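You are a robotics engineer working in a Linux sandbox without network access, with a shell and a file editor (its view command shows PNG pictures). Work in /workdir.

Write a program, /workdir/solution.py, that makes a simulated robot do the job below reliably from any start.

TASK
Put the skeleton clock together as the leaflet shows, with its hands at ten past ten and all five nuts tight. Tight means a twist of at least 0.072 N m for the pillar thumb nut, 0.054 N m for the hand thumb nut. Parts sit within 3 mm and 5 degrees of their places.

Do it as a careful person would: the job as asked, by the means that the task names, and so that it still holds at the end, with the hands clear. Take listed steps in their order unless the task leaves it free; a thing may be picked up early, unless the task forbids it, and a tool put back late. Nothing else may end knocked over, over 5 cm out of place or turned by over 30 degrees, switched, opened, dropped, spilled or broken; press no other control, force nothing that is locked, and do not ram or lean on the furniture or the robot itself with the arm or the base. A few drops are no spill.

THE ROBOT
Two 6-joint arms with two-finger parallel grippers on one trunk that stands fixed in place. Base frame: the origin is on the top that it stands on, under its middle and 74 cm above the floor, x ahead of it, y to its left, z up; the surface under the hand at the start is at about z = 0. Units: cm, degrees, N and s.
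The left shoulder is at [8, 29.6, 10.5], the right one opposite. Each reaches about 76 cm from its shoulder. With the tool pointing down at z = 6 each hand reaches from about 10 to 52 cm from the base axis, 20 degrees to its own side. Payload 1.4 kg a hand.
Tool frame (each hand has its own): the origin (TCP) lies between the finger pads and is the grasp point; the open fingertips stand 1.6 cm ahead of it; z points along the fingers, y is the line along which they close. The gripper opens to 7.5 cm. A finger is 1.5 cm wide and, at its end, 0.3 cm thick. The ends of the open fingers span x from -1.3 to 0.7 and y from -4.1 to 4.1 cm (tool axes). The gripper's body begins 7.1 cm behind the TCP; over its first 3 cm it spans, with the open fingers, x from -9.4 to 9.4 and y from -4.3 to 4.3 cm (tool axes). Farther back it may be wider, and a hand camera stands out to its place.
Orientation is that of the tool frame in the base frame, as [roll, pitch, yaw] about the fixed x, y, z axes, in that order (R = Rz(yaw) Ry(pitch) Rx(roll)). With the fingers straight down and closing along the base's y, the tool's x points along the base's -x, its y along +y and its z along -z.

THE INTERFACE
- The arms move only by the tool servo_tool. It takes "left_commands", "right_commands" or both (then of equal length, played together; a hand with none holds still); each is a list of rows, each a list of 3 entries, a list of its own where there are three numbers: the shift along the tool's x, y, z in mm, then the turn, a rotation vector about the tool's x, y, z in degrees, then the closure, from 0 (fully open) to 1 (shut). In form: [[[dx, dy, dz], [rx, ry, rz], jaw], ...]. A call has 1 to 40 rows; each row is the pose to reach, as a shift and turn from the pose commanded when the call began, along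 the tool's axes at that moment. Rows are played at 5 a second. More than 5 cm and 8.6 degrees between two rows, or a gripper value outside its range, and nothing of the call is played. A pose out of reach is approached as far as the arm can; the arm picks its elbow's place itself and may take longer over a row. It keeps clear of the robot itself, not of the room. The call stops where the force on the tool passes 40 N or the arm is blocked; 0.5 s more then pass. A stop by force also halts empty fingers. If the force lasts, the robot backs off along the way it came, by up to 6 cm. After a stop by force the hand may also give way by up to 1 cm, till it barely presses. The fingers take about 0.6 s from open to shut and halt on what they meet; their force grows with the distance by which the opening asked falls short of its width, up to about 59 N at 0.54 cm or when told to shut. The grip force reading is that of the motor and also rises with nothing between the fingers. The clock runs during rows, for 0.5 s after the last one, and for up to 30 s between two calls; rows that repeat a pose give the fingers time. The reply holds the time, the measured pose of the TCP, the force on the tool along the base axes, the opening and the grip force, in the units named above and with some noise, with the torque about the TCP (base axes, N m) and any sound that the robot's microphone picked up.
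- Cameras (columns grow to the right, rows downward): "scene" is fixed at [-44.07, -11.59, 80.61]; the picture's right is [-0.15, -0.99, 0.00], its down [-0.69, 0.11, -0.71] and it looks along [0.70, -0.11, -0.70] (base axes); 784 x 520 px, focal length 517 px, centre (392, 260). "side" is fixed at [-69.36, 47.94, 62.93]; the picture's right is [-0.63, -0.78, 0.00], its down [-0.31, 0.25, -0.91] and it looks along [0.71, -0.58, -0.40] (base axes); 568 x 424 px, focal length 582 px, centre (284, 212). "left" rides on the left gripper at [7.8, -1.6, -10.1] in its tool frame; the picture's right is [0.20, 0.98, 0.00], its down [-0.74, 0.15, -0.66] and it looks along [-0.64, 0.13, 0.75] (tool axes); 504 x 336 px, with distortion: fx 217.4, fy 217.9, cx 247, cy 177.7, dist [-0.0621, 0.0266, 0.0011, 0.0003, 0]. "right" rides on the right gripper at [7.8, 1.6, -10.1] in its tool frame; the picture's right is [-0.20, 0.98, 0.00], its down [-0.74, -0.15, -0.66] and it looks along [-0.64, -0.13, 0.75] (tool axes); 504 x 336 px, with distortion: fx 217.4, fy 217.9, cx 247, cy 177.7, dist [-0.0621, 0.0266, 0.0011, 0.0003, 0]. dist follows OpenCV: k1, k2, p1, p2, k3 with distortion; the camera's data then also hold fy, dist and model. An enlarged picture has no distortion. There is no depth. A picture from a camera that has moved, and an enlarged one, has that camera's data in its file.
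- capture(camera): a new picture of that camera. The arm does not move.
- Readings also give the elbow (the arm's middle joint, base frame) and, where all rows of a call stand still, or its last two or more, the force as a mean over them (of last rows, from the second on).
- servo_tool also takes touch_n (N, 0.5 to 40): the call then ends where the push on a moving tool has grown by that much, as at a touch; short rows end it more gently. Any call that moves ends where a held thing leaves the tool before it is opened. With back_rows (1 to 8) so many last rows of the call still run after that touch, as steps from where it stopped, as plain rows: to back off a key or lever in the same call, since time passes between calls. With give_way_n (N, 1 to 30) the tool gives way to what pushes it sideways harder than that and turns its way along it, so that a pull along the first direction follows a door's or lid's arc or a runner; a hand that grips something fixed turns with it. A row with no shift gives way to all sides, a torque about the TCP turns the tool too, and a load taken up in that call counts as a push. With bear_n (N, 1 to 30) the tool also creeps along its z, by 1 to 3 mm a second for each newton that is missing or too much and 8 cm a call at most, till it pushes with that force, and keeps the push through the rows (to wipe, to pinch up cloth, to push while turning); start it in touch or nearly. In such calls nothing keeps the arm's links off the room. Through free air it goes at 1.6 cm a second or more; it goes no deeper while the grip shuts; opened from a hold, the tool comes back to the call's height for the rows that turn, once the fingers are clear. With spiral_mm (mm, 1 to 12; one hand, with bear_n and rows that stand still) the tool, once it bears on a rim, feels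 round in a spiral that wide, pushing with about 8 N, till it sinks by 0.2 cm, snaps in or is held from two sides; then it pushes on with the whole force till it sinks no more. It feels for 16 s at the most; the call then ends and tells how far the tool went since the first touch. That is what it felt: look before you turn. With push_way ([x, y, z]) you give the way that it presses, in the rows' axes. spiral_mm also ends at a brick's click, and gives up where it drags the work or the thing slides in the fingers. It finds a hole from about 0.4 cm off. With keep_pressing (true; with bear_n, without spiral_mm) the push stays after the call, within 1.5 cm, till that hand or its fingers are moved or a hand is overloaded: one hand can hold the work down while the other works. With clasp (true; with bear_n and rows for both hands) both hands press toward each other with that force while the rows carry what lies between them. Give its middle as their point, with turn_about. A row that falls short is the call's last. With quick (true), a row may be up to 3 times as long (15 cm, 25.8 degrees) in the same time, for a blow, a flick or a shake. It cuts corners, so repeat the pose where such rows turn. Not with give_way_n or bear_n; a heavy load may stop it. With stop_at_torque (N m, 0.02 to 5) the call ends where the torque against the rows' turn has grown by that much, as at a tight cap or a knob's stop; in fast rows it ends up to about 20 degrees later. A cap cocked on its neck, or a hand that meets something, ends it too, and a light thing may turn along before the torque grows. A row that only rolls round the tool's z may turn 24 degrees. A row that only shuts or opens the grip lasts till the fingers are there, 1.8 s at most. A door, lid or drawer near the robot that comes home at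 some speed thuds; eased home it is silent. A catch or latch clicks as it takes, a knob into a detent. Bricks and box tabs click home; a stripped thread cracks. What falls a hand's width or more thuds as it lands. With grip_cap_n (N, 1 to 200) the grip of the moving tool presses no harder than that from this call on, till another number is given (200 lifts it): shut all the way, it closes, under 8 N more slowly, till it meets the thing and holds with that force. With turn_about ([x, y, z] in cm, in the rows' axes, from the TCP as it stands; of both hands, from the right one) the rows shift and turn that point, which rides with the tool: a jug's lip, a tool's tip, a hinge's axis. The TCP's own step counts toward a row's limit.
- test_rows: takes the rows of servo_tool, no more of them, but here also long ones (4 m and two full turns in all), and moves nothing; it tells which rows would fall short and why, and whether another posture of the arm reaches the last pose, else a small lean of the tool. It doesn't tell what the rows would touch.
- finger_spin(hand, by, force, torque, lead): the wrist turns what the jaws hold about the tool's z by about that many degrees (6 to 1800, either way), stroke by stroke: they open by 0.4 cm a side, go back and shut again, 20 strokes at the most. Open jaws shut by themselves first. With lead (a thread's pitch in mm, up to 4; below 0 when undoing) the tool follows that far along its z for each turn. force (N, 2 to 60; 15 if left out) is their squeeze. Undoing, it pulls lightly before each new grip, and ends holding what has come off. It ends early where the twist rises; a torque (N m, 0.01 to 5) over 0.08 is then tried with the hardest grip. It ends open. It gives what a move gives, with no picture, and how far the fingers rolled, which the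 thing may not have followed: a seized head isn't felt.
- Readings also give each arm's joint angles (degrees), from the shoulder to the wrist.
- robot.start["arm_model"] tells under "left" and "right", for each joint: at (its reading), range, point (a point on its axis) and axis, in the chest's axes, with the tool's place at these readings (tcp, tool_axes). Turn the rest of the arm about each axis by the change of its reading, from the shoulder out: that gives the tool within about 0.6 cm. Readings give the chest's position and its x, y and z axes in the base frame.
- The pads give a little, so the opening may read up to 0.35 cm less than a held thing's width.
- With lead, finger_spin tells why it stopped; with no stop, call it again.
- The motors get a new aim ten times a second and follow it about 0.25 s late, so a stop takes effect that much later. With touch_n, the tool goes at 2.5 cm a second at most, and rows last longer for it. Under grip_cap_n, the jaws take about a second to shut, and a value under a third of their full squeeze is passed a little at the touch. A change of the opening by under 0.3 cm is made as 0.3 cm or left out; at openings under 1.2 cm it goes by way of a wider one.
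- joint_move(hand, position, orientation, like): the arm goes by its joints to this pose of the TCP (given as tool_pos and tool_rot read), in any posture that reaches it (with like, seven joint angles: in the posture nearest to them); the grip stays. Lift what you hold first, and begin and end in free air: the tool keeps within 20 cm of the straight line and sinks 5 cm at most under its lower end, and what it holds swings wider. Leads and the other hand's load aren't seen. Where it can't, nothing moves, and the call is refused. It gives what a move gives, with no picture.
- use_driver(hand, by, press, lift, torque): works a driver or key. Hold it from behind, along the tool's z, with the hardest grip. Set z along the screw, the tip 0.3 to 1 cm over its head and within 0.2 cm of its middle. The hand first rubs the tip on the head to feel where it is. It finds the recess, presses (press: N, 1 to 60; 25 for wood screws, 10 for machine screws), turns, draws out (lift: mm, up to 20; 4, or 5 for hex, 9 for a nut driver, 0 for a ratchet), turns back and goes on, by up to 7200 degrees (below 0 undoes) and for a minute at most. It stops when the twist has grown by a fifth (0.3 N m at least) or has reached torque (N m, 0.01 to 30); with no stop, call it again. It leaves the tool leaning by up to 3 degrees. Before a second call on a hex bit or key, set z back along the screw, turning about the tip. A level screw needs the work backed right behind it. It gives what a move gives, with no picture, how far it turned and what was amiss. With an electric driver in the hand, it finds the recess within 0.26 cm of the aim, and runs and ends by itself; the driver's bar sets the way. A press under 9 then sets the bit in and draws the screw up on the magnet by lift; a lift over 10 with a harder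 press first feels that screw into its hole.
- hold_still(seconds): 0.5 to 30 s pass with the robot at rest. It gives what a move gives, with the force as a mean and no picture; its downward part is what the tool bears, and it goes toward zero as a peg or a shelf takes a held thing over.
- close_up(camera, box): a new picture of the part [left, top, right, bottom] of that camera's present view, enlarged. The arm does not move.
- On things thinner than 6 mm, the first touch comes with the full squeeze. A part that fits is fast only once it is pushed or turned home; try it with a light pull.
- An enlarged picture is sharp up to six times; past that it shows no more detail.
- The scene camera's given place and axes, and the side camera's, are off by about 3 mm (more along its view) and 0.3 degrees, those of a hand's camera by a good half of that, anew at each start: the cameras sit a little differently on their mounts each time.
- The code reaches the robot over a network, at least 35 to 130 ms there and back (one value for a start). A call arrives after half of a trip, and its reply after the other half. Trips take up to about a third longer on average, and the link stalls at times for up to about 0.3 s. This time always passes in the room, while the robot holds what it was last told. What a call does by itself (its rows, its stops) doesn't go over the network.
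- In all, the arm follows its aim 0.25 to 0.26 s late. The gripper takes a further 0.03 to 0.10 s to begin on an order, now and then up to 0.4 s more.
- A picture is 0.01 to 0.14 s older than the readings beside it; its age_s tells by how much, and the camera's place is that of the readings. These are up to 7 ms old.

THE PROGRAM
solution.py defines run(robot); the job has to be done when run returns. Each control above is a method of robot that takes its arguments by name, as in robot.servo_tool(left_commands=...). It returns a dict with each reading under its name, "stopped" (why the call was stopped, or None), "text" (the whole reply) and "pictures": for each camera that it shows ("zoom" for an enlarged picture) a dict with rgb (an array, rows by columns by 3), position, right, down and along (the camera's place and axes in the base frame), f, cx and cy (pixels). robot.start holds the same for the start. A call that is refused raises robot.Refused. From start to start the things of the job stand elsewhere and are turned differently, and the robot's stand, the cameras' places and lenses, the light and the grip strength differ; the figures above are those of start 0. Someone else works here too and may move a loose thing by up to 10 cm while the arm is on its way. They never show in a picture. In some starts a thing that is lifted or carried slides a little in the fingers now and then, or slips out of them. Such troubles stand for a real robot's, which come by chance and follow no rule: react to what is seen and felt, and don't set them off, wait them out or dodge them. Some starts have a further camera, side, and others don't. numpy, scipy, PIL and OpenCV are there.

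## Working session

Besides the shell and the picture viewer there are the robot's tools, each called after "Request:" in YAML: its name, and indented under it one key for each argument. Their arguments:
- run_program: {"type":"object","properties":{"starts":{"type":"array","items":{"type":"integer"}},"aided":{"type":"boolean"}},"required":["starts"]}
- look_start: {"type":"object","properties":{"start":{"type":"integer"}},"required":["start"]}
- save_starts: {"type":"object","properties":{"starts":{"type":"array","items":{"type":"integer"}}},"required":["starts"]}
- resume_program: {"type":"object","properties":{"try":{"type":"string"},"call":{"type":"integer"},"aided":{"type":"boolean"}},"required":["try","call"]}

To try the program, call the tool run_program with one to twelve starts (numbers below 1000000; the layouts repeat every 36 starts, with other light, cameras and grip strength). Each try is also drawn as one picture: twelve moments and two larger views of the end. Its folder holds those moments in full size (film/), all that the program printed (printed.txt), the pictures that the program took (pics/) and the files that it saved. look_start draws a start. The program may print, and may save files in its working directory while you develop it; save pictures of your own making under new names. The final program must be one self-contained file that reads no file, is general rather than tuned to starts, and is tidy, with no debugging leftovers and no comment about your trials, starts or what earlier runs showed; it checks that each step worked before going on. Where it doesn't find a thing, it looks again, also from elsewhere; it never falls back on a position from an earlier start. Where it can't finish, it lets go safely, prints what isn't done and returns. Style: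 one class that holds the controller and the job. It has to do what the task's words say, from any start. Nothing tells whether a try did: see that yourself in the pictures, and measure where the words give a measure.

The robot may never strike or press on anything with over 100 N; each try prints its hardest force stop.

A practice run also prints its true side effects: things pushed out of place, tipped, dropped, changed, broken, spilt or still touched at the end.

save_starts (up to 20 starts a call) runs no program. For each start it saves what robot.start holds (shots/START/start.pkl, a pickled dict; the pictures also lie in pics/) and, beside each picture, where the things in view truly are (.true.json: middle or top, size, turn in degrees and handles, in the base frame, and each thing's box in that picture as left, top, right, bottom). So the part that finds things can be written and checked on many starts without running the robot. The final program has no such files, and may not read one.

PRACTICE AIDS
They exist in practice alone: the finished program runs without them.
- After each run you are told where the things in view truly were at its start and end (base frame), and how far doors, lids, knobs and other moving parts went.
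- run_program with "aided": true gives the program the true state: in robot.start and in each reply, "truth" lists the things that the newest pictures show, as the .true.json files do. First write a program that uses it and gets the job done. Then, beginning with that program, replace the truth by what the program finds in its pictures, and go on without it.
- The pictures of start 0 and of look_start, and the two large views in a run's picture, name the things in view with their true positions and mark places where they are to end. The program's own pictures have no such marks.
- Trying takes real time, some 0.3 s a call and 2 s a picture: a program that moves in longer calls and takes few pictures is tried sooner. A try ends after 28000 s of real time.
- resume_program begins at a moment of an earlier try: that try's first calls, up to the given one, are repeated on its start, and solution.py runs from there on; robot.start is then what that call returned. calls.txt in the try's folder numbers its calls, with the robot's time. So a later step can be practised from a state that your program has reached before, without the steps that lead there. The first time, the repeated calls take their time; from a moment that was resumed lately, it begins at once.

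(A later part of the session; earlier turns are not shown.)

```bash
cd /workdir; awk '/plan minute hand/{p=1} p' runs/046_start88/log.txt | sed 's/ c[0-9]*\]/]/; s/  */ /g; s/\(see board 0\...\)[0-9]*/\1/' | grep -v "width\|see held\|miss \|see hand nut" | cut -c1-170 | head -150
```

```text
[1403 t2448] plan minute hand 1.4 right True [38.38 1.7 11.02] 24.0 [-28.05 2.99 36.13 -57.42 -15.53 -36.72] [ 44.4 28.29 -20.79 -29.53 8.47 18.18]
[1406 t2457] see minute hand [0.77 0.78] [-0.11 -0. -0.11 -0.53 0.13 0.7 ]
[1408 t2461] see minute hand [0.77 0.78] [-0.11 -0.17 0.04 -0.79 0.17 -0.03]
[1410 t2464] see minute hand [0.75 0.76] [ 0.02 0.01 -0.01 -0.57 0.06 0.16]
[1412 t2466] see minute hand [0.76 0.77] [ 0. 0.02 -0.01 -0.62 0.02 0.14]
[1414 t2468] see minute hand [0.74 0.75] [ 0.01 -0.01 -0.01 -0.59 0.02 0.04]
[1419 t2479] see board 0.77 [-0.02 0.01 -0.09 -0.2 -0.09 -0.33]
[1420 t2479] off [ 0.02 0.3 5.04 -0.05 -0.25 -0.61] [-2.6, -3.1, -2.1]
[1422 t2482] see board 0.76 [ 0.03 0.03 0.05 -0.12 -0.11 -0.53]
[1423 t2482] off [ 0.06 0.03 2.86 0.22 -0.63 -0.68] [3.5, 2.2, 2.7]
[1425 t2486] see board 0.75 [ 0.05 0.02 0.04 -0.07 -0.22 -0.45]
[1426 t2486] off [ 0.02 0.03 2.23 0.37 0. -0.39] [3.4, 3.9, 1.2]
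[1428 t2488] see board 0.74 [ 0.21 -0.16 0.01 -0.1 -0.3 -0.65]
[1429 t2488] off [-0.02 -0.05 1.58 0.57 0.38 0.02] [2.6, 2.7, 2.7]
[1432 t2494] see board 0.73 [-0.02 -0.08 -0.14 -0.28 0.05 -0.53]
[1433 t2494] off [-0.01 0.14 1.5 1.03 0.21 -0.53] [-2.8, -2.8, -2.6]
[1434 t2496] missed the pin 1
[1436 t2499] see board 0.74 [ 0.02 0.05 0.05 -0.05 -0.18 -0.15]
[1437 t2499] off [ 0.24 -0.09 2. 0.05 -0. -0.34] [3.4, 2.3, 1.7]
[1439 t2501] see board 0.75 [ 0.04 0.06 0.04 0.02 -0.33 -0.1 ]
[1440 t2501] off [ 0.17 -0.02 1.58 0.32 0.19 -0.12] [3.6, 2.9, 2.4]
[1443 t2507] see board 0.72 [ 0.11 -0.18 -0.11 -0.23 -0.11 -0.42]
[1444 t2507] off [ 0.06 0.07 1.55 0.73 0.5 -0.13] [-3.0, -2.5, -0.8]
[1447 t2512] see board 0.74 [ 0.1 -0.11 -0.11 -0.07 -0.07 -0.22]
[1448 t2512] off [-0.02 0.1 1.45 0.88 0.48 -0.34] [-3.2, -2.7, -1.4]
[1449 t2514] missed the pin 2
[1451 t2518] see board 0.73 [-0.01 0.04 0.08 0. -0.13 -0.07]
[1452 t2518] off [-0.03 0.1 1.99 -0.02 0.1 -0.27] [4.3, 2.5, 2.6]
[1454 t2520] see board 0.71 [ 0.03 0.09 0.09 0.08 -0.3 0.02]
[1455 t2520] off [-0.05 0.13 1.19 0.11 0.12 -0.06] [3.6, 2.1, 1.7]
[1457 t2522] see board 0.70 [ 0.02 0.07 0.05 0. -0.24 -0.14]
[1458 t2522] off [-0.09 0.14 -0.06 0.61 0.54 0.3 ] [3.0, 1.9, 0.9]
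[1461 t2525] see board 0.76 [-0.04 -0.01 -0.11 -0.14 -0.03 0.13]
[1462 t2525] see seated [0.55 0.65] [ 0.04 -0.01 0.05 6.31 3.46 -0.16]
[1462 t2525] RESULT minute hand [ 0.01 0.04 0.05 -2.98 6.55 -0.17]
[1462 t2525] KEEP 1462
[1462 t2525] plan hand nut 1.3 right True [38.33 1.72 11.82] 24.0 [ -2.73 25.95 8.4 -57.48 0.79 2.29] [ 45.63 27.62 -21.6 -29.37 1.71 2.73]
[1481 t2559] see board 0.76 [-0.11 0.01 -0.13 -0.04 0.19 -0.2 ]
[1482 t2559] off [0. 0.1 4.21 0.32 0.12 0.46] [-2.3, -3.6, -3.0]
[1484 t2562] see board 0.76 [ 0.01 0.03 0.05 0.02 -0. -0.19]
[1485 t2562] off [ 0.11 -0.09 1.85 0.01 0.27 0.15] [2.7, 2.6, 2.7]
[1487 t2566] see board 0.76 [ 0.01 0.04 0.06 0.04 -0. -0.15]
[1488 t2566] off [-0.04 -0.03 1.17 0.16 0. 0.26] [2.5, 3.4, 2.2]
[1490 t2568] see board 0.76 [-0. 0.05 0.01 0.08 0.05 -0.25]
[1491 t2568] off [ 0.02 0.07 0.71 0.56 -0.14 0.52] [2.3, 2.6, 1.7]
[1494 t2574] see board 0.75 [-0.02 0.04 0.03 0.04 0.07 -0.27]
[1495 t2574] off [ 0.02 0.1 0.56 0.03 -0.26 0.24] [4.5, 2.8, 1.0]
[1498 t2577] see board 0.76 [-0.08 -0.01 -0.13 -0.09 0.16 -0.1 ]
[1499 t2577] see seated [0.57 0.68] [ 0.03 -0.05 0.59 0.68 1.19 0. ]
[1499 t2577] RESULT hand nut [ 0.05 0.02 0.59 -1.14 0.76 0. ]
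[1499 t2577] span right [ 20. 185. 80.]
[1501 t2579] see board 0.77 [ 0. -0.11 -0.11 -0.22 0.05 -0.23]
[1504 t2585] see board 0.71 [ 0.17 -0.14 -0.03 0.03 -0.04 0.35]
[1505 t2585] see seated [0.61 0.77] [ 0.08 -0.02 0.54 0.8 1.02 0. ]
[1508 t2590] straddle [-0.08 -0.11 0.42] 3
[1510 t2599] stroke 0.54 0 False -0.1 104.95 0.76 [0.09, -0.04, 0.05] [-1.6, -4.0, -0.7] 1.12 [0.12 0.06 0.27]
[1513 t2604] see board 0.71 [ 0.13 -0.19 -0.05 -0.03 -0.01 0.33]
[1514 t2604] see seated [0.61 0.77] [0.1 0. 0.52 0.71 1.15 0. ]
[1514 t2604] straddle [-0.12 -0.32 -0.05] 0
[1516 t2613] stroke 0.52 0 False -0.1 105.28 0.67 [-0.04, -0.06, 0.02] [-2.8, -4.0, -0.7] 1.12 [-0.36 0.12 -0.27]
[1519 t2618] see board 0.73 [ 0.12 -0.12 -0.06 0.04 -0.02 0.44]
[1520 t2618] see seated [0.59 0.77] [ 0.11 -0.02 0.5 0.76 1.13 -0. ]
[1520 t2618] straddle [-0.03 -0.1 0.04] 0
[1522 t2627] stroke 0.5 0 False -0.1 105.11 0.66 [-0.01, 0.03, 0.03] [-2.3, -3.5, -1.2] 1.14 [-0.1 0.08 -0.28]
[1525 t2632] see board 0.71 [ 0.1 -0.09 -0.04 0.08 0. 0.21]
[1526 t2632] see seated [0.59 0.81] [ 0.1 -0.03 0.46 0.71 0.34 0. ]
[1526 t2632] straddle [-0.07 -0.16 0.08] 0
[1528 t2642] stroke 0.46 0 False -0.1 104.98 0.8 [-0.01, -0.03, 0.03] [-1.1, -3.3, -0.5] 1.2 [-0.12 0.07 -0.2 ]
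[1531 t2646] see board 0.72 [ 0.1 -0.09 -0.03 0.04 -0.03 0.3 ]
[1532 t2646] see seated [0.63 0.79] [ 0.13 -0.03 0.43 0.7 -0.37 0. ]
[1532 t2646] straddle [-0.05 -0.11 -0.03] 0
[1534 t2656] stroke 0.43 0 False -0.1 104.72 1.15 [-0.08, 0.07, 0.05] [-2.1, -3.1, 0.3] 1.12 [-0.14 0.08 -0.28]
[1537 t2661] see board 0.73 [ 0.1 -0.04 -0.03 0.08 -0.03 0.28]
[1538 t2661] see seated [0.55 0.78] [ 0.1 -0.02 0.38 -0.06 0.33 -0. ]
[1538 t2661] straddle [-0.07 -0.1 -0.14] 0
[1540 t2671] stroke 0.38 0 False -0.1 104.86 0.89 [-0.03, 0.0, 0.04] [-0.4, -0.1, 2.2] 1.12 [-0.16 0.06 -0.49]
[1543 t2676] see board 0.73 [ 0.05 -0.02 -0.02 0.07 0.01 0.3 ]
[1544 t2676] see seated [0.56 0.77] [ 0.09 -0.02 0.34 -0.03 0.62 -0. ]
[1544 t2676] straddle [-0.08 -0.08 -0.11] 0
[1546 t2685] stroke 0.34 0 False -0.1 104.88 0.92 [-0.01, 0.01, 0.04] [-1.3, -4.0, 0.2] 1.18 [-0.09 0.06 -0.28]
[1549 t2690] see board 0.74 [ 0.07 -0.01 -0.04 0.08 -0.02 0.3 ]
[1550 t2690] see seated [0.58 0.75] [ 0.12 -0.02 0.34 -0.1 -0.29 -0. ]
[1550 t2690] straddle [-0.06 -0.22 0.01] 0
[1552 t2698] stroke 0.34 0 False -0.1 104.9 1.04 [-0.02, 0.0, 0.07] [-2.0, -4.2, -0.5] 1.2 [-0.18 0.04 -0.23]
[1555 t2703] see board 0.73 [ 0.05 -0.04 -0.02 0.08 0.03 0.22]
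[1556 t2703] see seated [0.54 0.77] [ 0.11 -0.02 0.33 -0.06 0.31 -0. ]
[1556 t2703] straddle [-0.01 -0.09 -0.02] 0
[1558 t2712] stroke 0.33 0 False -0.1 104.54 1.24 [-0.06, 0.0, 0.06] [-2.9, -4.0, -0.6] 1.12 [-0.07 0.08 -0.25]
[1561 t2717] see board 0.73 [ 0.03 -0.03 -0.02 0.07 0.01 0.15]
[1562 t2717] see seated [0.54 0.69] [ 0.07 -0. 0.29 0.19 1.44 0. ]
[1562 t2717] straddle [ 0.03 -0.16 -0.09] 0
[1564 t2726] stroke 0.29 0 False -0.1 105.05 0.68 [0.04, 0.0, 0.05] [-1.8, -2.7, 0.6] 1.12 [-0.1 0.08 -0.3 ]
[1567 t2731] see board 0.74 [ 0.05 -0.01 -0.02 0.11 0.03 0.17]
[1568 t2731] see seated [0.54 0.69] [ 0.11 -0.02 0.28 -0.04 0.31 -0. ]
[1568 t2731] straddle [-0. -0.2 -0.16] 0
[1570 t2741] stroke 0.28 0 False -0.1 104.74 1.11 [0.03, -0.02, 0.03] [-2.2, -3.8, -0.4] 1.18 [-0.27 0.08 -0.36]
[1573 t2746] see board 0.75 [ 0.03 0.02 -0.03 0.1 0.02 0.16]
[1574 t2746] see seated [0.57 0.69] [ 0.09 -0.02 0.27 0.08 0.93 0. ]
[1574 t2746] straddle [-0.08 -0.16 -0.05] 0
[1576 t2756] stroke 0.27 0 False -0.1 104.72 1.08 [-0.03, 0.07, 0.1] [-1.6, -2.5, -1.4] 1.2 [-0.12 0.07 -0.28]
[1579 t2761] see board 0.73 [ 0.04 -0.03 -0. 0.07 -0. 0.13]
[1580 t2761] see seated [0.56 0.69] [ 0.08 -0.02 0.24 0.05 1. -0. ]
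[1580 t2761] straddle [ 0.02 -0.17 0. ] 0
[1582 t2768] stroke 0.24 0 False -0.1 105.02 0.75 [0.02, -0.03, 0.07] [-2.6, -3.5, 0.7] 1.12 [-0.13 0.11 -0.17]
[1585 t2773] see board 0.74 [ 0.01 0. -0.01 0.06 0.01 0.18]
[1586 t2773] see seated [0.57 0.69] [ 0.1 -0.02 0.21 0.09 0.6 0. ]
[1586 t2773] straddle [-0.1 -0.08 -0.08] 0
[1588 t2784] stroke 0.21 0 False -0.1 105.07 0.69 [0.08, 0.03, 0.05] [-3.2, -4.8, 0.8] 1.12 [-0.16 0.06 -0.43]
[1591 t2788] see board 0.73 [ 0.04 0. -0.01 0.09 0.02 0.09]
[1592 t2788] see seated [0.57 0.69] [ 0.08 -0.01 0.19 0.05 0.79 -0. ]
[1592 t2788] straddle [ 0.01 -0.11 -0.07] 0
[1594 t2796] stroke 0.19 0 False -0.1 104.62 1.08 [0.03, -0.03, 0.05] [-2.3, -4.4, 0.5] 1.18 [-0.07 0.08 -0.23]
[1597 t2801] see board 0.74 [0.03 0.04 0. 0.12 0.02 0.08]
[1598 t2801] see seated [0.55 0.69] [ 0.1 -0.02 0.16 0.04 0.3 0. ]
[1599 t2803] straddle [ 0.06 -0.07 0.11] 1
[1601 t2812] stroke 0.16 0 False -0.27 105.04 0.66 [0.04, 0.05, 0.06] [-1.2, -1.7, 0.5] 1.18 [-0. 0.08 0.05]
[1604 t2817] see board 0.75 [-0. 0. -0.01 0.08 0.04 0.13]
[1605 t2817] see seated [0.55 0.69] [ 0.12 -0.02 0.13 -0.02 0.27 -0. ]
[1605 t2817] straddle [-0.08 -0.22 0.06] 0
[1607 t2827] stroke 0.13 0 False -0.27 104.84 0.96 [-0.03, -0.01, 0.03] [-2.2, -3.9, -0.1] 1.12 [-0.18 0.09 -0.21]
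[1610 t2832] see board 0.73 [ 0.02 0.03 -0.01 0.08 0.01 0.1 ]
[1611 t2832] see seated [0.56 0.67] [ 0.05 -0. 0.11 0.19 1.58 0. ]
[1611 t2832] straddle [-0.11 -0.21 0.06] 0
[1613 t2841] stroke 0.11 0 False -0.27 104.9 0.92 [0.04, 0.02, 0.02] [-0.9, -2.6, 0.3] 1.12 [-0.1 0.04 -0.23]
[1616 t2846] see board 0.74 [-0. -0.02 0.01 0.06 0.03 0.09]
[1617 t2846] see seated [0.54 0.69] [ 0.09 -0.02 0.11 -0.05 0.36 -0. ]
[1617 t2846] straddle [-0.07 -0.21 -0.08] 0
[1619 t2854] stroke 0.11 0 False -0.27 104.91 0.92 [-0.01, 0.02, 0.03] [-3.4, -4.8, -0.7] 1.18 [-0.2 0.09 -0.38]
[1622 t2859] see board 0.74 [-0.01 0.01 -0.02 0.07 0.03 0.02]
[1623 t2859] see seated [0.56 0.68] [ 0.08 -0.02 0.07 0.01 0.92 -0. ]
[1623 t2859] straddle [-0.09 -0.09 0.09] 0
[1626 t2869] stroke 0.07 0 False -0.27 104.63 1.19 [-0.02, 0.02, 0.02] [-3.2, -4.0, -0.7] 1.2 [-0.06 0.07 -0.17]
[1629 t2874] see board 0.73 [-0.01 0.04 0.01 0.07 -0.01 0.08]
[1630 t2874] see seated [0.56 0.65] [ 0.08 -0.01 0.04 -0.03 0.9 -0. ]
[1630 t2874] straddle [-0.12 -0.16 0.06] 0
[1633 t2882] stroke 0.04 0 False -0.27 104.55 1.27 [-0.02, -0.04, 0.07] [-2.1, -3.8, 0.4] 1.12 [-0.11 0.04 -0.19]
[1636 t2887] see board 0.74 [ 0. 0.03 -0. 0.11 0.04 0.05]
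[1637 t2887] see seated [0.57 0.63] [ 0.09 -0.02 0.04 0.1 0.56 0. ]
[1640 t2892] straddle [ 0.02 -0.06 0.29] 3
[1643 t2901] stroke 0.04 0 False -0.14 104.69 1.02 [0.05, -0.02, 0.05] [-2.5, -4.4, 0.3] 1.27 [0.12 0.04 0.34]
[1646 t2906] see board 0.73 [ 0.01 0.04 0.02 0.05 -0.01 0.13]
[1647 t2906] see seated [0.56 0.63] [ 0.08 -0.01 0.03 0.09 0.65 0. ]
[1650 t2911] straddle [-0.06 0.03 -0.31] 3
 !! 1652 servo_tool stopped in row 7 (right hand): the torque grew by the amount asked; the commanded pose is now the measured one | time: 2915.7 right joints allow a tur
[1654 t2917] stroke 0.03 1 False -0.22 23.44 -0.07 [0.0, -0.01, -0.02] [0.0, -0.4, 0.2] 1.12 [-0.11 0.08 -0.25]
[1657 t2920] see board 0.74 [ 0. -0. -0.01 0.07 0.03 0.09]
[1658 t2920] see seated [0.53 0.63] [ 0.07 -0.01 0.02 0.09 0.92 0. ]
[1658 t2920] straddle [ 0.01 -0.06 -0.11] 0
[1660 t2928] stroke 0.02 1 True -0.22 39.22 1.46 [-0.01, 0.05, 0.18] [2.2, 1.3, 0.7] 1.12 [-0.19 0.15 -0.41]
[1663 t2932] see board 0.74 [ 0.01 -0.01 -0.02 0.04 0.02 0.06]
```

```bash
cd /workdir; ls; ls src; wc -l src/*; cat dev/lg.sh; ls runs | tail -8
```

```text
__pycache__
dev
pics
runs
shots
solution.py
src
start0
tmp
10_geom.py
20_vision.py
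30_shapes.py
40_arm.py
50_control.py
60_look.py
65_search.py
70_plan.py
80_job.py
   119 src/10_geom.py
   421 src/20_vision.py
   163 src/30_shapes.py
   146 src/40_arm.py
   292 src/50_control.py
   212 src/60_look.py
   214 src/65_search.py
   171 src/70_plan.py
   413 src/80_job.py
  2151 total
#!/bin/bash
# lg.sh RUN START FROM TO [pattern]
awk -v a=$3 -v b=$4 '{ if (match($0,/^\[[0-9]+/)) n=substr($0,2,RLENGTH-1)+0; if (n>=a && n<=b) print }' /workdir/runs/$1_start$2/log.txt | grep -v "see board\|blob\|closing" | grep "${5:-.}" | sed 's/ c[0-9]*\]/]/; s/  */ /g' | cut -c1-${W:-125}
044_start52
045_start12
045_start26
045_start52
046_start101
046_start79
046_start88
046_start98
```

```bash
cd /workdir; cat src/80_job.py
```

```text
    # ------------------------------------------------------------ handling a part

    def approach(self, arm, tool, rise, margin=2.0, later=()):
        """Go to the tool pose, raised by as much of that height as the arm can reach; `later` are further joint angles to clear."""
        way = self.line(arm, tool, shifted(tool, UP * rise))
        self.aimed = [(arm, way[0])]
        if arm.slack(way[0]) <= -1.0:
            raise Trouble("a place is out of reach")
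        joints = way[np.flatnonzero(way[:, 2] > min(way[0, 2] - 0.1, -1.1))[-1]]
        self.make_way(arm, way[0], joints, *later)
        self.travel(arm, joints, margin)

    def lift(self, arm, least):
        """Go straight up by at least that much, and till the fingers and their load are clear of the pins."""
        low = carry(arm.tool @ arm.grasp, arm.held.solid.corners) if arm.held else carry(arm.tool, [(0, 0, TIP)])
        pins = carry(self.board.at, [(0, 0, ARBOR_TOP), *((*place, STUD_TOP) for place in [*PILLARS, *PINS.values()])])
        beneath = cdist(pins[:, :2], low[:, :2]).min(1) < 2.5
        self.glide(arm, shifted(arm.goal, UP * (pins[beneath, 2] + 1 - low[:, 2].min()).max(initial=least)), 0.8)

    def pick(self, arm, part, hold):
        """Take the part; False, with the part untouched, if it lies otherwise than the hold was chosen for."""
        planned, arm.opening = part.at, part.width + 2.0
        self.approach(arm, part.at @ hold, 6)
        self.see_part(arm, part, afresh=True)
        change = gap(planned, part.at)
        if np.linalg.norm(change[:3]) > 1.5 or np.linalg.norm(change[3:]) > 0.14:
            return False

        def missed():
            self.see_part(arm, part)
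            self.say("miss", gap(arm.tool, part.at @ hold)[:3])
            return gap(arm.tool, part.at @ hold)[:3]

        tall = part.low > 1 and lean(part.at) < 40
        for short in (0.12, 0.25, 0.35) if tall else (-min(0.15 * part.fumbles, 0.4),):
            for attempt, rise in enumerate((1.4, 0.8, 0.8, 0.8, 0.8)):
                self.stroke(arm, shifted(part.at @ hold, UP * rise))
                miss = missed()
                if attempt and np.hypot(*miss[:2]) < 0.1 + 0.03 * attempt:
                    break
            for step in range(4):
                self.glide(arm, shifted(arm.goal, UP * (miss[2] + (short if step == 0 or not tall else 0.06))), 0.3)
                miss = missed()
                if not -0.7 < miss[2] < -0.16 - 0.06 * tall:
                    break
            if not tall or miss[2] < 0.15:
                break
        if miss[2] < -0.35 or np.hypot(*miss[:2]) > 0.4:
            raise Trouble(f"the fingers do not get to the {part.name}")
        grasp, part.fumbles = inverse(arm.tool) @ part.at, part.fumbles + 1
        if not self.grip(arm, part, 50 if part.solid.radius > 5 else 35):
            self.set_jaws(arm, part.width + 2.0)
            part.sure = False
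            raise Trouble(f"the {part.name} was not caught by the fingers")
        axis, due = grasp[:3, 2], inverse(hold)
        grasp[:3, :3] = swing(axis, unit(axis * [1, 0, 1]) * np.hypot(due[0, 2], due[2, 2]) + (0, due[1, 2], 0)) @ grasp[:3, :3]
        grasp[1, 3] = due[1, 3]
        arm.held, arm.grasp, arm.origin, part.seated, part.likeness = part, grasp, part.at, False, 0.6
        self.lift(arm, 4)
        if not self.see_held(arm):
            raise Trouble(f"the {part.name} is not in the fingers as it should be")
        part.fumbles = 0
        return True

    def let_go(self, arm, rise):
        part, arm.held = arm.held, None
        part.spread = loose(0.15, 0.1, 1.0, 2.0 * part.keyed)
        self.set_jaws(arm, part.width + 0.9)
        self.lift(arm, rise)

    def set_down(self, arm, at):
        """Put the held part on the table."""
        part = arm.held
        self.approach(arm, at @ inverse(arm.grasp), 4)
        self.see_held(arm)
        self.stroke(arm, shifted(at, UP * 1.2) @ inverse(arm.grasp))
        self.see_held(arm, 0.05)
        self.glide(arm, shifted(arm.goal, UP * max(self.sunk(carry(part.at, part.solid.corners)) - 0.5, -2.2)), 0.3)
        self.say("set down", part.at[:3, 3] - at[:3, 3])
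        self.let_go(arm, 5)
        if lean(at) < 40:
            part.at = pose(part.at[:3, 3] - UP * at[2, 3], rz(heading(part.at)))
        part.spread = part.solid.leeway(part.at, 0.3, 0.2)
        self.see_part(arm, part, afresh=True)

    def circle(self, arm, reach):
        """Take the held part once round the last goal, so that it finds the pin on whose tip it rests."""
        pivot, angles = arm.goal @ arm.grasp, np.linspace(0, 2 * np.pi, 13) + self.random.uniform(0, 2 * np.pi)
        steps = [reach * np.array([np.cos(a), np.sin(a), 0, 0, 0, 0.12 * arm.held.keyed * np.sin(2 * a)]) for a in angles]
        route = arm.solve(np.array([nudged(pivot, step) for step in [steps[0] / 2, *steps, steps[0] / 2, np.zeros(6)]]) @ inverse(arm.grasp))
        if arm.slack(route).min() > -1.0:
            self.follow(arm, route)

    def thread(self, arm, turn):
        """Put the held part over its pin and bring it down to its seat; `turn` is its pose there on the board."""
        part, board, first = arm.held, self.board.at, arm.held.gates[0]
        away, aside = unit(turn[:3, :3] @ carry(inverse(arm.grasp), arm.mount[:3, 3]) * [-1, -1, 0]), np.zeros(3)

        def tool(height, by=0):
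            return board @ shifted(turn, UP * height + by + aside - GLARE * away) @ inverse(arm.grasp)

        def look():
            """How high the part is over its seat, and how far beside its aim."""
            nonlocal board
            board = self.watch_board(arm)
            if not self.see_held(arm, 0.05):
                raise Trouble(f"the {part.name} is not in the fingers as it should be")
            off = gap(turn, inverse(board) @ part.at) + [*(GLARE * away), 0, 0, 0]
            self.say("off", off * [1, 1, 1, 57, 57, 57], self.reply[arm.name + "_ft_force"])
            return off[2], (off[:3] - aside) * [1, 1, 0]

        def catches(reaches):
            """Lower the part onto the tip of its pin, feeling round if it sticks there."""
            depth, grasp = 0.22 if part.twist else 0.3, arm.grasp
            for reach in reaches:
                self.glide(arm, tool(first - depth - 0.35), 0.3)
                if reach:
                    self.circle(arm, reach)
                height, off = look()
                astray = np.linalg.norm(off + aside) > 0.33 or np.linalg.norm(gap(grasp, arm.grasp)[3:]) > 0.1
                if astray or height < first - depth:
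                    return not astray
            return False

        def sinks(gate, below):
            """Lower the part along its pin till it is below that height, steering against any offset; its last height."""
            push = np.zeros(3)
            for reach in (0, 0.1, 0.18, 0.26, 0.18):
                self.glide(arm, tool(below - 0.35, push), 0.3 if gate else 0.5)
                if reach:
                    self.circle(arm, reach)
                height, off = look()
                if height < below:
                    break
                if np.linalg.norm(off) > 0.1:
                    push = np.clip(push - off, -0.5, 0.5)
                    self.glide(arm, tool(height + 0.4, push), 0.3)
            return height

        shifts = np.array([np.zeros(3), *(rz(yaw) @ (reach, 0, 0) for reach in (0.6, 1.2) for yaw in YAWS[::3])])
        joints = arm.solve(np.array([tool(first + 1.2, shift) for shift in shifts]))
        room = np.where(arm.slack(joints) > 1, self.clearance(arm, np.nan_to_num(joints), part.width, skip=self.arms, laden=True), -9)
        wide = shifts[np.argmax(np.minimum(room, 1.1) - 0.2 * np.linalg.norm(shifts, axis=1))]
        self.approach(arm, tool(first, wide), 3)
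        look()
        if self.clearance(arm, self.line(arm, tool(0.1), tool(first)), part.width + 0.5, skip=self.arms).min() < -0.25:
            raise Trouble(f"the {part.name} has turned too far in the fingers")
        self.stroke(arm, tool(first + 1.0, wide))
        look()
        misses = 0
        for attempt in range(12):
            self.stroke(arm, tool(first + 0.35))
            if np.linalg.norm(look()[1]) > 0.1 + 0.02 * attempt:
                continue
            if catches((0, 0.1, 0.18)[:misses + 2]):
                break
            self.glide(arm, shifted(arm.goal, UP * 1.5))
            aside, misses = (-0.18, 0.15, 0.0, -0.33)[misses % 4] * away, misses + 1
            self.say("missed the pin", misses)
        else:
            raise Trouble(f"the {part.name} does not go onto its pin")
        for gate in part.gates[1:]:
            self.glide(arm, tool(gate + 0.3), 0.5)
            look()
            if sinks(gate, gate - 0.3) > gate - 0.3:
                raise Trouble(f"the {part.name} does not go onto its pin")
        if not part.twist and sinks(0, 0.17) > 0.6:
            raise Trouble(f"the {part.name} does not go down to its seat")

    def put_on(self, arm, at):
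        """Fit the held part, let it go and see that it is in its place."""
        part = arm.held
        self.thread(arm, inverse(self.board.at) @ at)
        self.let_go(arm, max(part.gates[0] - part.low + 1.5, 3))
        if not self.check_seat(arm, part):
            self.lose(part, "did not stay in its place")

    def check_seat(self, arm, part):
        """Whether the part is on its pin; it counts as seated if it is also down and turned as it should be."""
        due, board = part.gates[0] - 0.35 if part.twist else 0.0, self.watch_board(arm)
        for height in (due, 0.6 - due):
            off = self.see_seated(arm, part, board, height)
            self.say("RESULT", part.name, None if off is None else off * [1, 1, 1, 57, 57, 57])
            if off is not None:
                part.at, part.spread = self.board.at @ nudged(part.seat, off * [0, 0, 1, 0, 0, part.keyed]), loose(0.1, 0.1, 0.5, 2.0 * part.keyed)
                part.seated, part.sure = off[2] < due + 0.25 and abs(off[5]) * part.keyed < np.radians(3.5), True
                return True
        return False

    # ------------------------------------------------------------ nuts

    def sweep(self, nut):
        """The arm, the tool's pitch and the widest range of yaws with which to turn the nut; other ones after a failure."""
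        yaws, seat, options = np.radians(np.arange(0, 720, 5)), self.board.at @ nut.seat, []
        for arm, pitch in product(self.arms, np.radians([0, 6, 12, 20, 30])):
            joints, failures = arm.solve(seat @ pinch(0.35, pitch, yaws)), sum(other is arm for other, _ in self.shunned)
            slack = np.minimum(arm.slack(joints), arm.slack(arm.solve(seat @ pinch(1.3, pitch, yaws))) + 2)
            if slack.max() < 2.5:
                continue
            room = self.clearance(arm, np.nan_to_num(joints), nut.width + 1.4, skip=[nut, *self.arms])
            busy = np.linalg.norm(arm.tool[:3, 3] - seat[:3, 3]) < 10
            for spare, worth in ((2.5 + 3 * failures, 3.0), (2.5, 0.0)):
                for start, end in np.flatnonzero(np.diff([0, *((slack > spare) & (room > 0.1)), 0])).reshape(-1, 2):
                    first, last = yaws[end - 1], yaws[start]
                    if first - last >= 0.6:
                        options.append((first - last - 3 * pitch + worth + busy - 1.2 * failures, arm, pitch, first, last))
        if not options:
            raise Trouble(f"no room to turn the {nut.name}")
        return max(options, key=lambda o: o[0])[1:]

    def screw(self, nut):
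        """Run the nut down stroke by stroke till the twist stops two strokes; after a stop comes a slow and harder one."""
        arm, pitch, first, last = self.sweep(nut)
        board, middle, trim = self.board.at, (first + last) / 2, 0.0
        self.say("span", arm.name, np.degrees([pitch, first, last]))

        def tool(yaw, rise=0.0):
            return board @ nut.seat @ pinch(0.35 + trim + rise, pitch, yaw)

        def roll(start, end, pace, arch=0.0, **options):
            shares = np.linspace(0, 1, 24)[1:]
            route = arm.solve(tool(start + shares * (end - start), arch * np.minimum(3 * np.sin(np.pi * shares), 1)))
            if arm.slack(route).min() <= -1.0:
                raise Trouble(f"no room to turn the {nut.name}")
            arm.mark = arm.read
            return self.follow(arm, self.paced(arm, [arm.joints, *route], pace), **options)

        def straddle():
            """Bring the open fingers round the nut, half as far over their lowest place as the nut is."""
            nonlocal trim
            for attempt in range(4):
                miss = gap(arm.tool, tool(first))[:3] + UP * (max(height / 2, 0) - trim)
                aside = np.hypot(*miss[:2])
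                if abs(miss[2]) < 0.17 and aside < 0.35 + 0.15 * attempt or attempt == 3:
                    break
                trim = np.clip(trim + 0.8 * miss[2] * (aside < 0.6), -0.7, 0.7)
                if aside < 0.6:
                    self.glide(arm, tool(first), 0.3)
                else:
                    self.stroke(arm, tool(first))
            self.say("straddle", miss, attempt)
            if aside > 0.7:
                raise Trouble(f"the fingers do not get round the {nut.name}")

        def tighten(marks, pace, torque):
            """Turn the gripped nut past these yaws; True if its twist stops the turn or holds the wrist back."""
            for start, end in zip(marks, marks[1:]):
                if not roll(start, end, pace, stop_at_torque=torque * nut.twist):
                    return "torque" in self.halt
                if (arm.read - arm.aim)[5] > np.radians(1.5) and self.reply[arm.name + "_moment"][2] > 0.125:
                    return True
            return False

        arm.opening = nut.width + 1.4
        self.approach(arm, tool(middle), 3, 1.0, arm.solve(tool(np.linspace(first, last, 5))))
        board = self.watch_board(arm)
        self.stroke(arm, tool(middle))
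        yaw, stops, slow, height = middle, 0, False, (inverse(board @ nut.seat) @ nut.at)[2, 3]
        for _ in range(int(np.radians(4500) / (first - last))):
            if not roll(yaw, first, 3.8, 0.3 * min(first - yaw, 1)):
                raise Trouble("the arm was stopped beside the nut")
            board = self.watch_board(arm)
            off = self.see_seated(arm, nut, board, height)
            if off is None:
                self.lose(nut, "did not stay on its stud")
            height, nut.at = off[2], shifted(self.board.at @ nut.seat, UP * off[2])
            if stops >= 2 and height < 0.2:
                nut.tight = True
                return self.lift(arm, 3)
            straddle()
            gripped, slow = self.grip(arm, nut, 30), stops > 0 and not slow
            if slow:
                stopped = gripped and tighten([first, max(last, first - 0.7)], 1.0, 1.8)
            else:
                stopped = gripped and tighten([first, first - 0.45, last] if height < 0.1 else [first, last], 3.0, 1.3)
            yaw = middle + wrap(heading(inverse(board @ nut.seat) @ arm.tool @ pose(axes=FLIP)) - middle)
            stops = 1 + stops * (first - yaw < 1.0) if stopped else stops * slow
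            self.say("stroke", height, stops, slow, trim, np.degrees(first - yaw), np.degrees(arm.read - arm.aim)[5], self.reply[arm.name + "_moment"], self.reply[arm.name + "_ft_force"], arm.width, gap(tool(yaw), arm.tool)[:3] @ arm.tool[:3, :3])
            self.set_jaws(arm, nut.width + 1.4)
            if stops > 4 or not gripped:
                break
        raise Trouble(f"the {nut.name} does not get tight")

    # ------------------------------------------------------------ the job

    def advance(self, part):
        """Do the next thing that the part needs."""
        self.aimed = []
        if not self.board.sure:
            self.find_board_again()
        elif part.at is None:
            self.find_again(part)
        elif not part.sure:
            for arm in islice(self.visits(carry(part.at, part.solid.middle), 22), 2):
                self.see_part(arm, part, afresh=True)
            part.sure = True
        elif part.seated:
            self.screw(part)
        else:
            move = part.balks % 3 == 2 and self.fetch(part) or self.plan(part) or self.fetch(part)
            part.balks += 1
            if not move:
                part.sure = False
                raise Trouble(f"the {part.name} cannot be reached")
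            arm, hold, at = move
            final = np.linalg.norm(at[:3, 3] - carry(self.board.at, part.seat[:3, 3])) < 0.1
            self.say("plan", part.name, part.width, arm.name, final, at[:3, 3], lean(hold @ pose(axes=FLIP)), np.degrees(arm.solve(part.at @ hold)), np.degrees(arm.solve(at @ hold)))
            if self.pick(arm, part, hold):
                part.balks = 0
                (self.put_on if final else self.set_down)(arm, at)

    def find_again(self, part):
        """Look for a lost part: on its pin if it was lost there, then all over the bench."""
        seat = carry(self.board.at, part.seat[:3, 3])
        if part.near is not None and np.hypot(*(part.near - seat)[:2]) < 1.5:
            if any(self.check_seat(arm, part) for arm in islice(self.visits(seat, 20), 2)):
                return
        self.search([part], part.near)
        if part.at is None:
            raise Trouble(f"the {part.name} was not found")

    def find_board_again(self):
        was = self.board.at
        for arm in self.visits(was[:3, 3], 42, floor=14):
            found = self.find_big(self.board, BOARD_FACE, lattice(-16, 17, -16, 17, 2) + was[:3, 3], YAWS[:12], YAWS, [arm])
            seen, self.board.at = self.board.at, was
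            if found:
                self.place_board(seen)
                self.doubt[36:, 36:] += loose(0.7, 0, 0, 2)
                self.board.sure = True
                return
        raise Trouble("the backboard was not found again")

    def recover(self):
        """Get the fingers out of the work, and put whatever they hold on the table."""
        for arm in self.arms:
            for _ in range(4):
                self.shunned += self.aimed
                self.aimed, arm.goal, arm.mark = [], arm.tool, arm.read
                try:
                    if not arm.held and arm.width > 0.6:
                        self.set_jaws(arm, max(arm.opening, arm.width + 0.9 * (arm.opening < arm.width - 0.3)))
                    self.lift(arm, 4 * (arm.tool[2, 3] < 18))
                    if arm.held:
                        self.set_down(arm, self.place_for(arm))
                    break
                except Trouble as trouble:
                    self.say("TROUBLE in recover", trouble)
            if arm.held:
                raise Trouble(f"the {arm.held.name} cannot be put down")

    def fit_part(self, part):
        troubles, self.shunned = [], []
        for _ in range(30):
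            try:
                self.advance(part)
            except (Trouble, ValueError, IndexError) as trouble:
                troubles.append(str(trouble))
                self.say("TROUBLE", trouble)
                self.recover()
                if troubles.count(troubles[-1]) == 8:
                    raise Trouble(troubles[-1]) from None
            if part.done:
                return
        raise Trouble(f"the {part.name} does not come to rest in its place")

    def survey(self):
        """Find the furniture, learn the arms' errors and find the parts."""
        for arm in self.arms:
            self.take_aim(arm)
        self.find_room()
        self.find_peg_board([name for name in ("scene", "side") if name in self.lenses])
        for arm in self.arms:
            self.park_both()
            self.calibrate(arm)
        self.park_both()
        self.search(self.parts)

    def inspect(self):
        """See that tightening the last nut has left the hands at their time."""
        for part in self.parts[-3:-1]:
            if not any(self.check_seat(arm, part) for arm in islice(self.visits(part.at[:3, 3], 18), 3)):
                part.seated = False

    def withdraw(self):
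        """Leave nothing in the fingers, and fold the arms up clear of the work."""
        if self.board.at is not None:
            with suppress(Trouble):
                self.recover()
        for arm in self.arms:
            if arm.held:
                with suppress(Trouble):
                    self.glide(arm, shifted(arm.tool, UP * self.sunk(carry(arm.held.at, arm.held.solid.corners))), touch_n=15)
                    self.let_go(arm, 6)
        self.park_both()

    def work(self):
        try:
            self.survey()
            for part in self.parts:
                self.fit_part(part)
            self.inspect()
        except Trouble as trouble:
            print(f"Stopped: {trouble}.")
        finally:
            self.withdraw()
        left = [part.name for part in self.parts if not part.done]
        print(f"Not done: {', '.join(left)}." if left else "The clock is put together, with its nuts tight.")


def run(robot):
    ClockMaker(robot).work()
```

```bash
cd /workdir; grep -n "minute hand" runs/046_start88/log.txt | cut -c1-150 | tail -30; tail -c 600 runs/046_start88/log.txt
```

```text
78:[109 t132 c32]   found [('minute hand', 0.66, [34.0, -47.0]), ('minute hand', 0.66, [34.0, -47.0])]
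134:[134 t170 c57] minute hand (array([ 31.2 , -46.73,   0.6 ]), 0, 83)
1161:[1403 t2448 c167] plan minute hand 1.4 right True [38.38  1.7  11.02] 24.0 [-28.05   2.99  36.13 -57.42 -15.53 -36.72] [ 44.4   28.29 -20.79 -29.
1162:[1406 t2457 c167]   see minute hand [0.77 0.78] [-0.11 -0.   -0.11 -0.53  0.13  0.7 ]
1163:[1408 t2461 c167]   see minute hand [0.77 0.78] [-0.11 -0.17  0.04 -0.79  0.17 -0.03]
1165:[1410 t2464 c167]   see minute hand [0.75 0.76] [ 0.02  0.01 -0.01 -0.57  0.06  0.16]
1167:[1412 t2466 c167]   see minute hand [0.76 0.77] [ 0.    0.02 -0.01 -0.62  0.02  0.14]
1169:[1414 t2468 c167]   see minute hand [0.74 0.75] [ 0.01 -0.01 -0.01 -0.59  0.02  0.04]
1213:[1462 t2525 c170] RESULT minute hand [ 0.01  0.04  0.05 -2.98  6.55 -0.17]
1397:[1696 t2984 c183] RESULT minute hand [  0.01   0.09   0.92  -3.72   0.73 -10.63]
8 t2970 c182]   see seated [0.57 0.65] [ 0.08 -0.02  0.03  0.17  0.64 -0.  ]
[1689 t2972 c182] KEEP 1689
[1692 t2982 c183]   see board 0.8330539860491156 [-0.05 -0.11 -0.09 -0.13  0.03 -0.57]
[1693 t2982 c183]   see seated [0.66 0.64] [-0.01  0.01 -0.08  0.05 -0.27 -0.42]
[1693 t2982 c183] RESULT hour hand [-0.01 -0.01 -0.08  0.27  0.03 -0.42]
[1695 t2984 c183]   see board 0.847647337975626 [-0.04 -0.11  0.04 -0.21 -0.08 -0.29]
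[1696 t2984 c183]   see seated [0.37 0.39] [  0.08  -0.01   0.92   0.49   3.74 -10.64]
[1696 t2984 c183] RESULT minute hand [  0.01   0.09   0.92  -3.72   0.73 -10.63]
```

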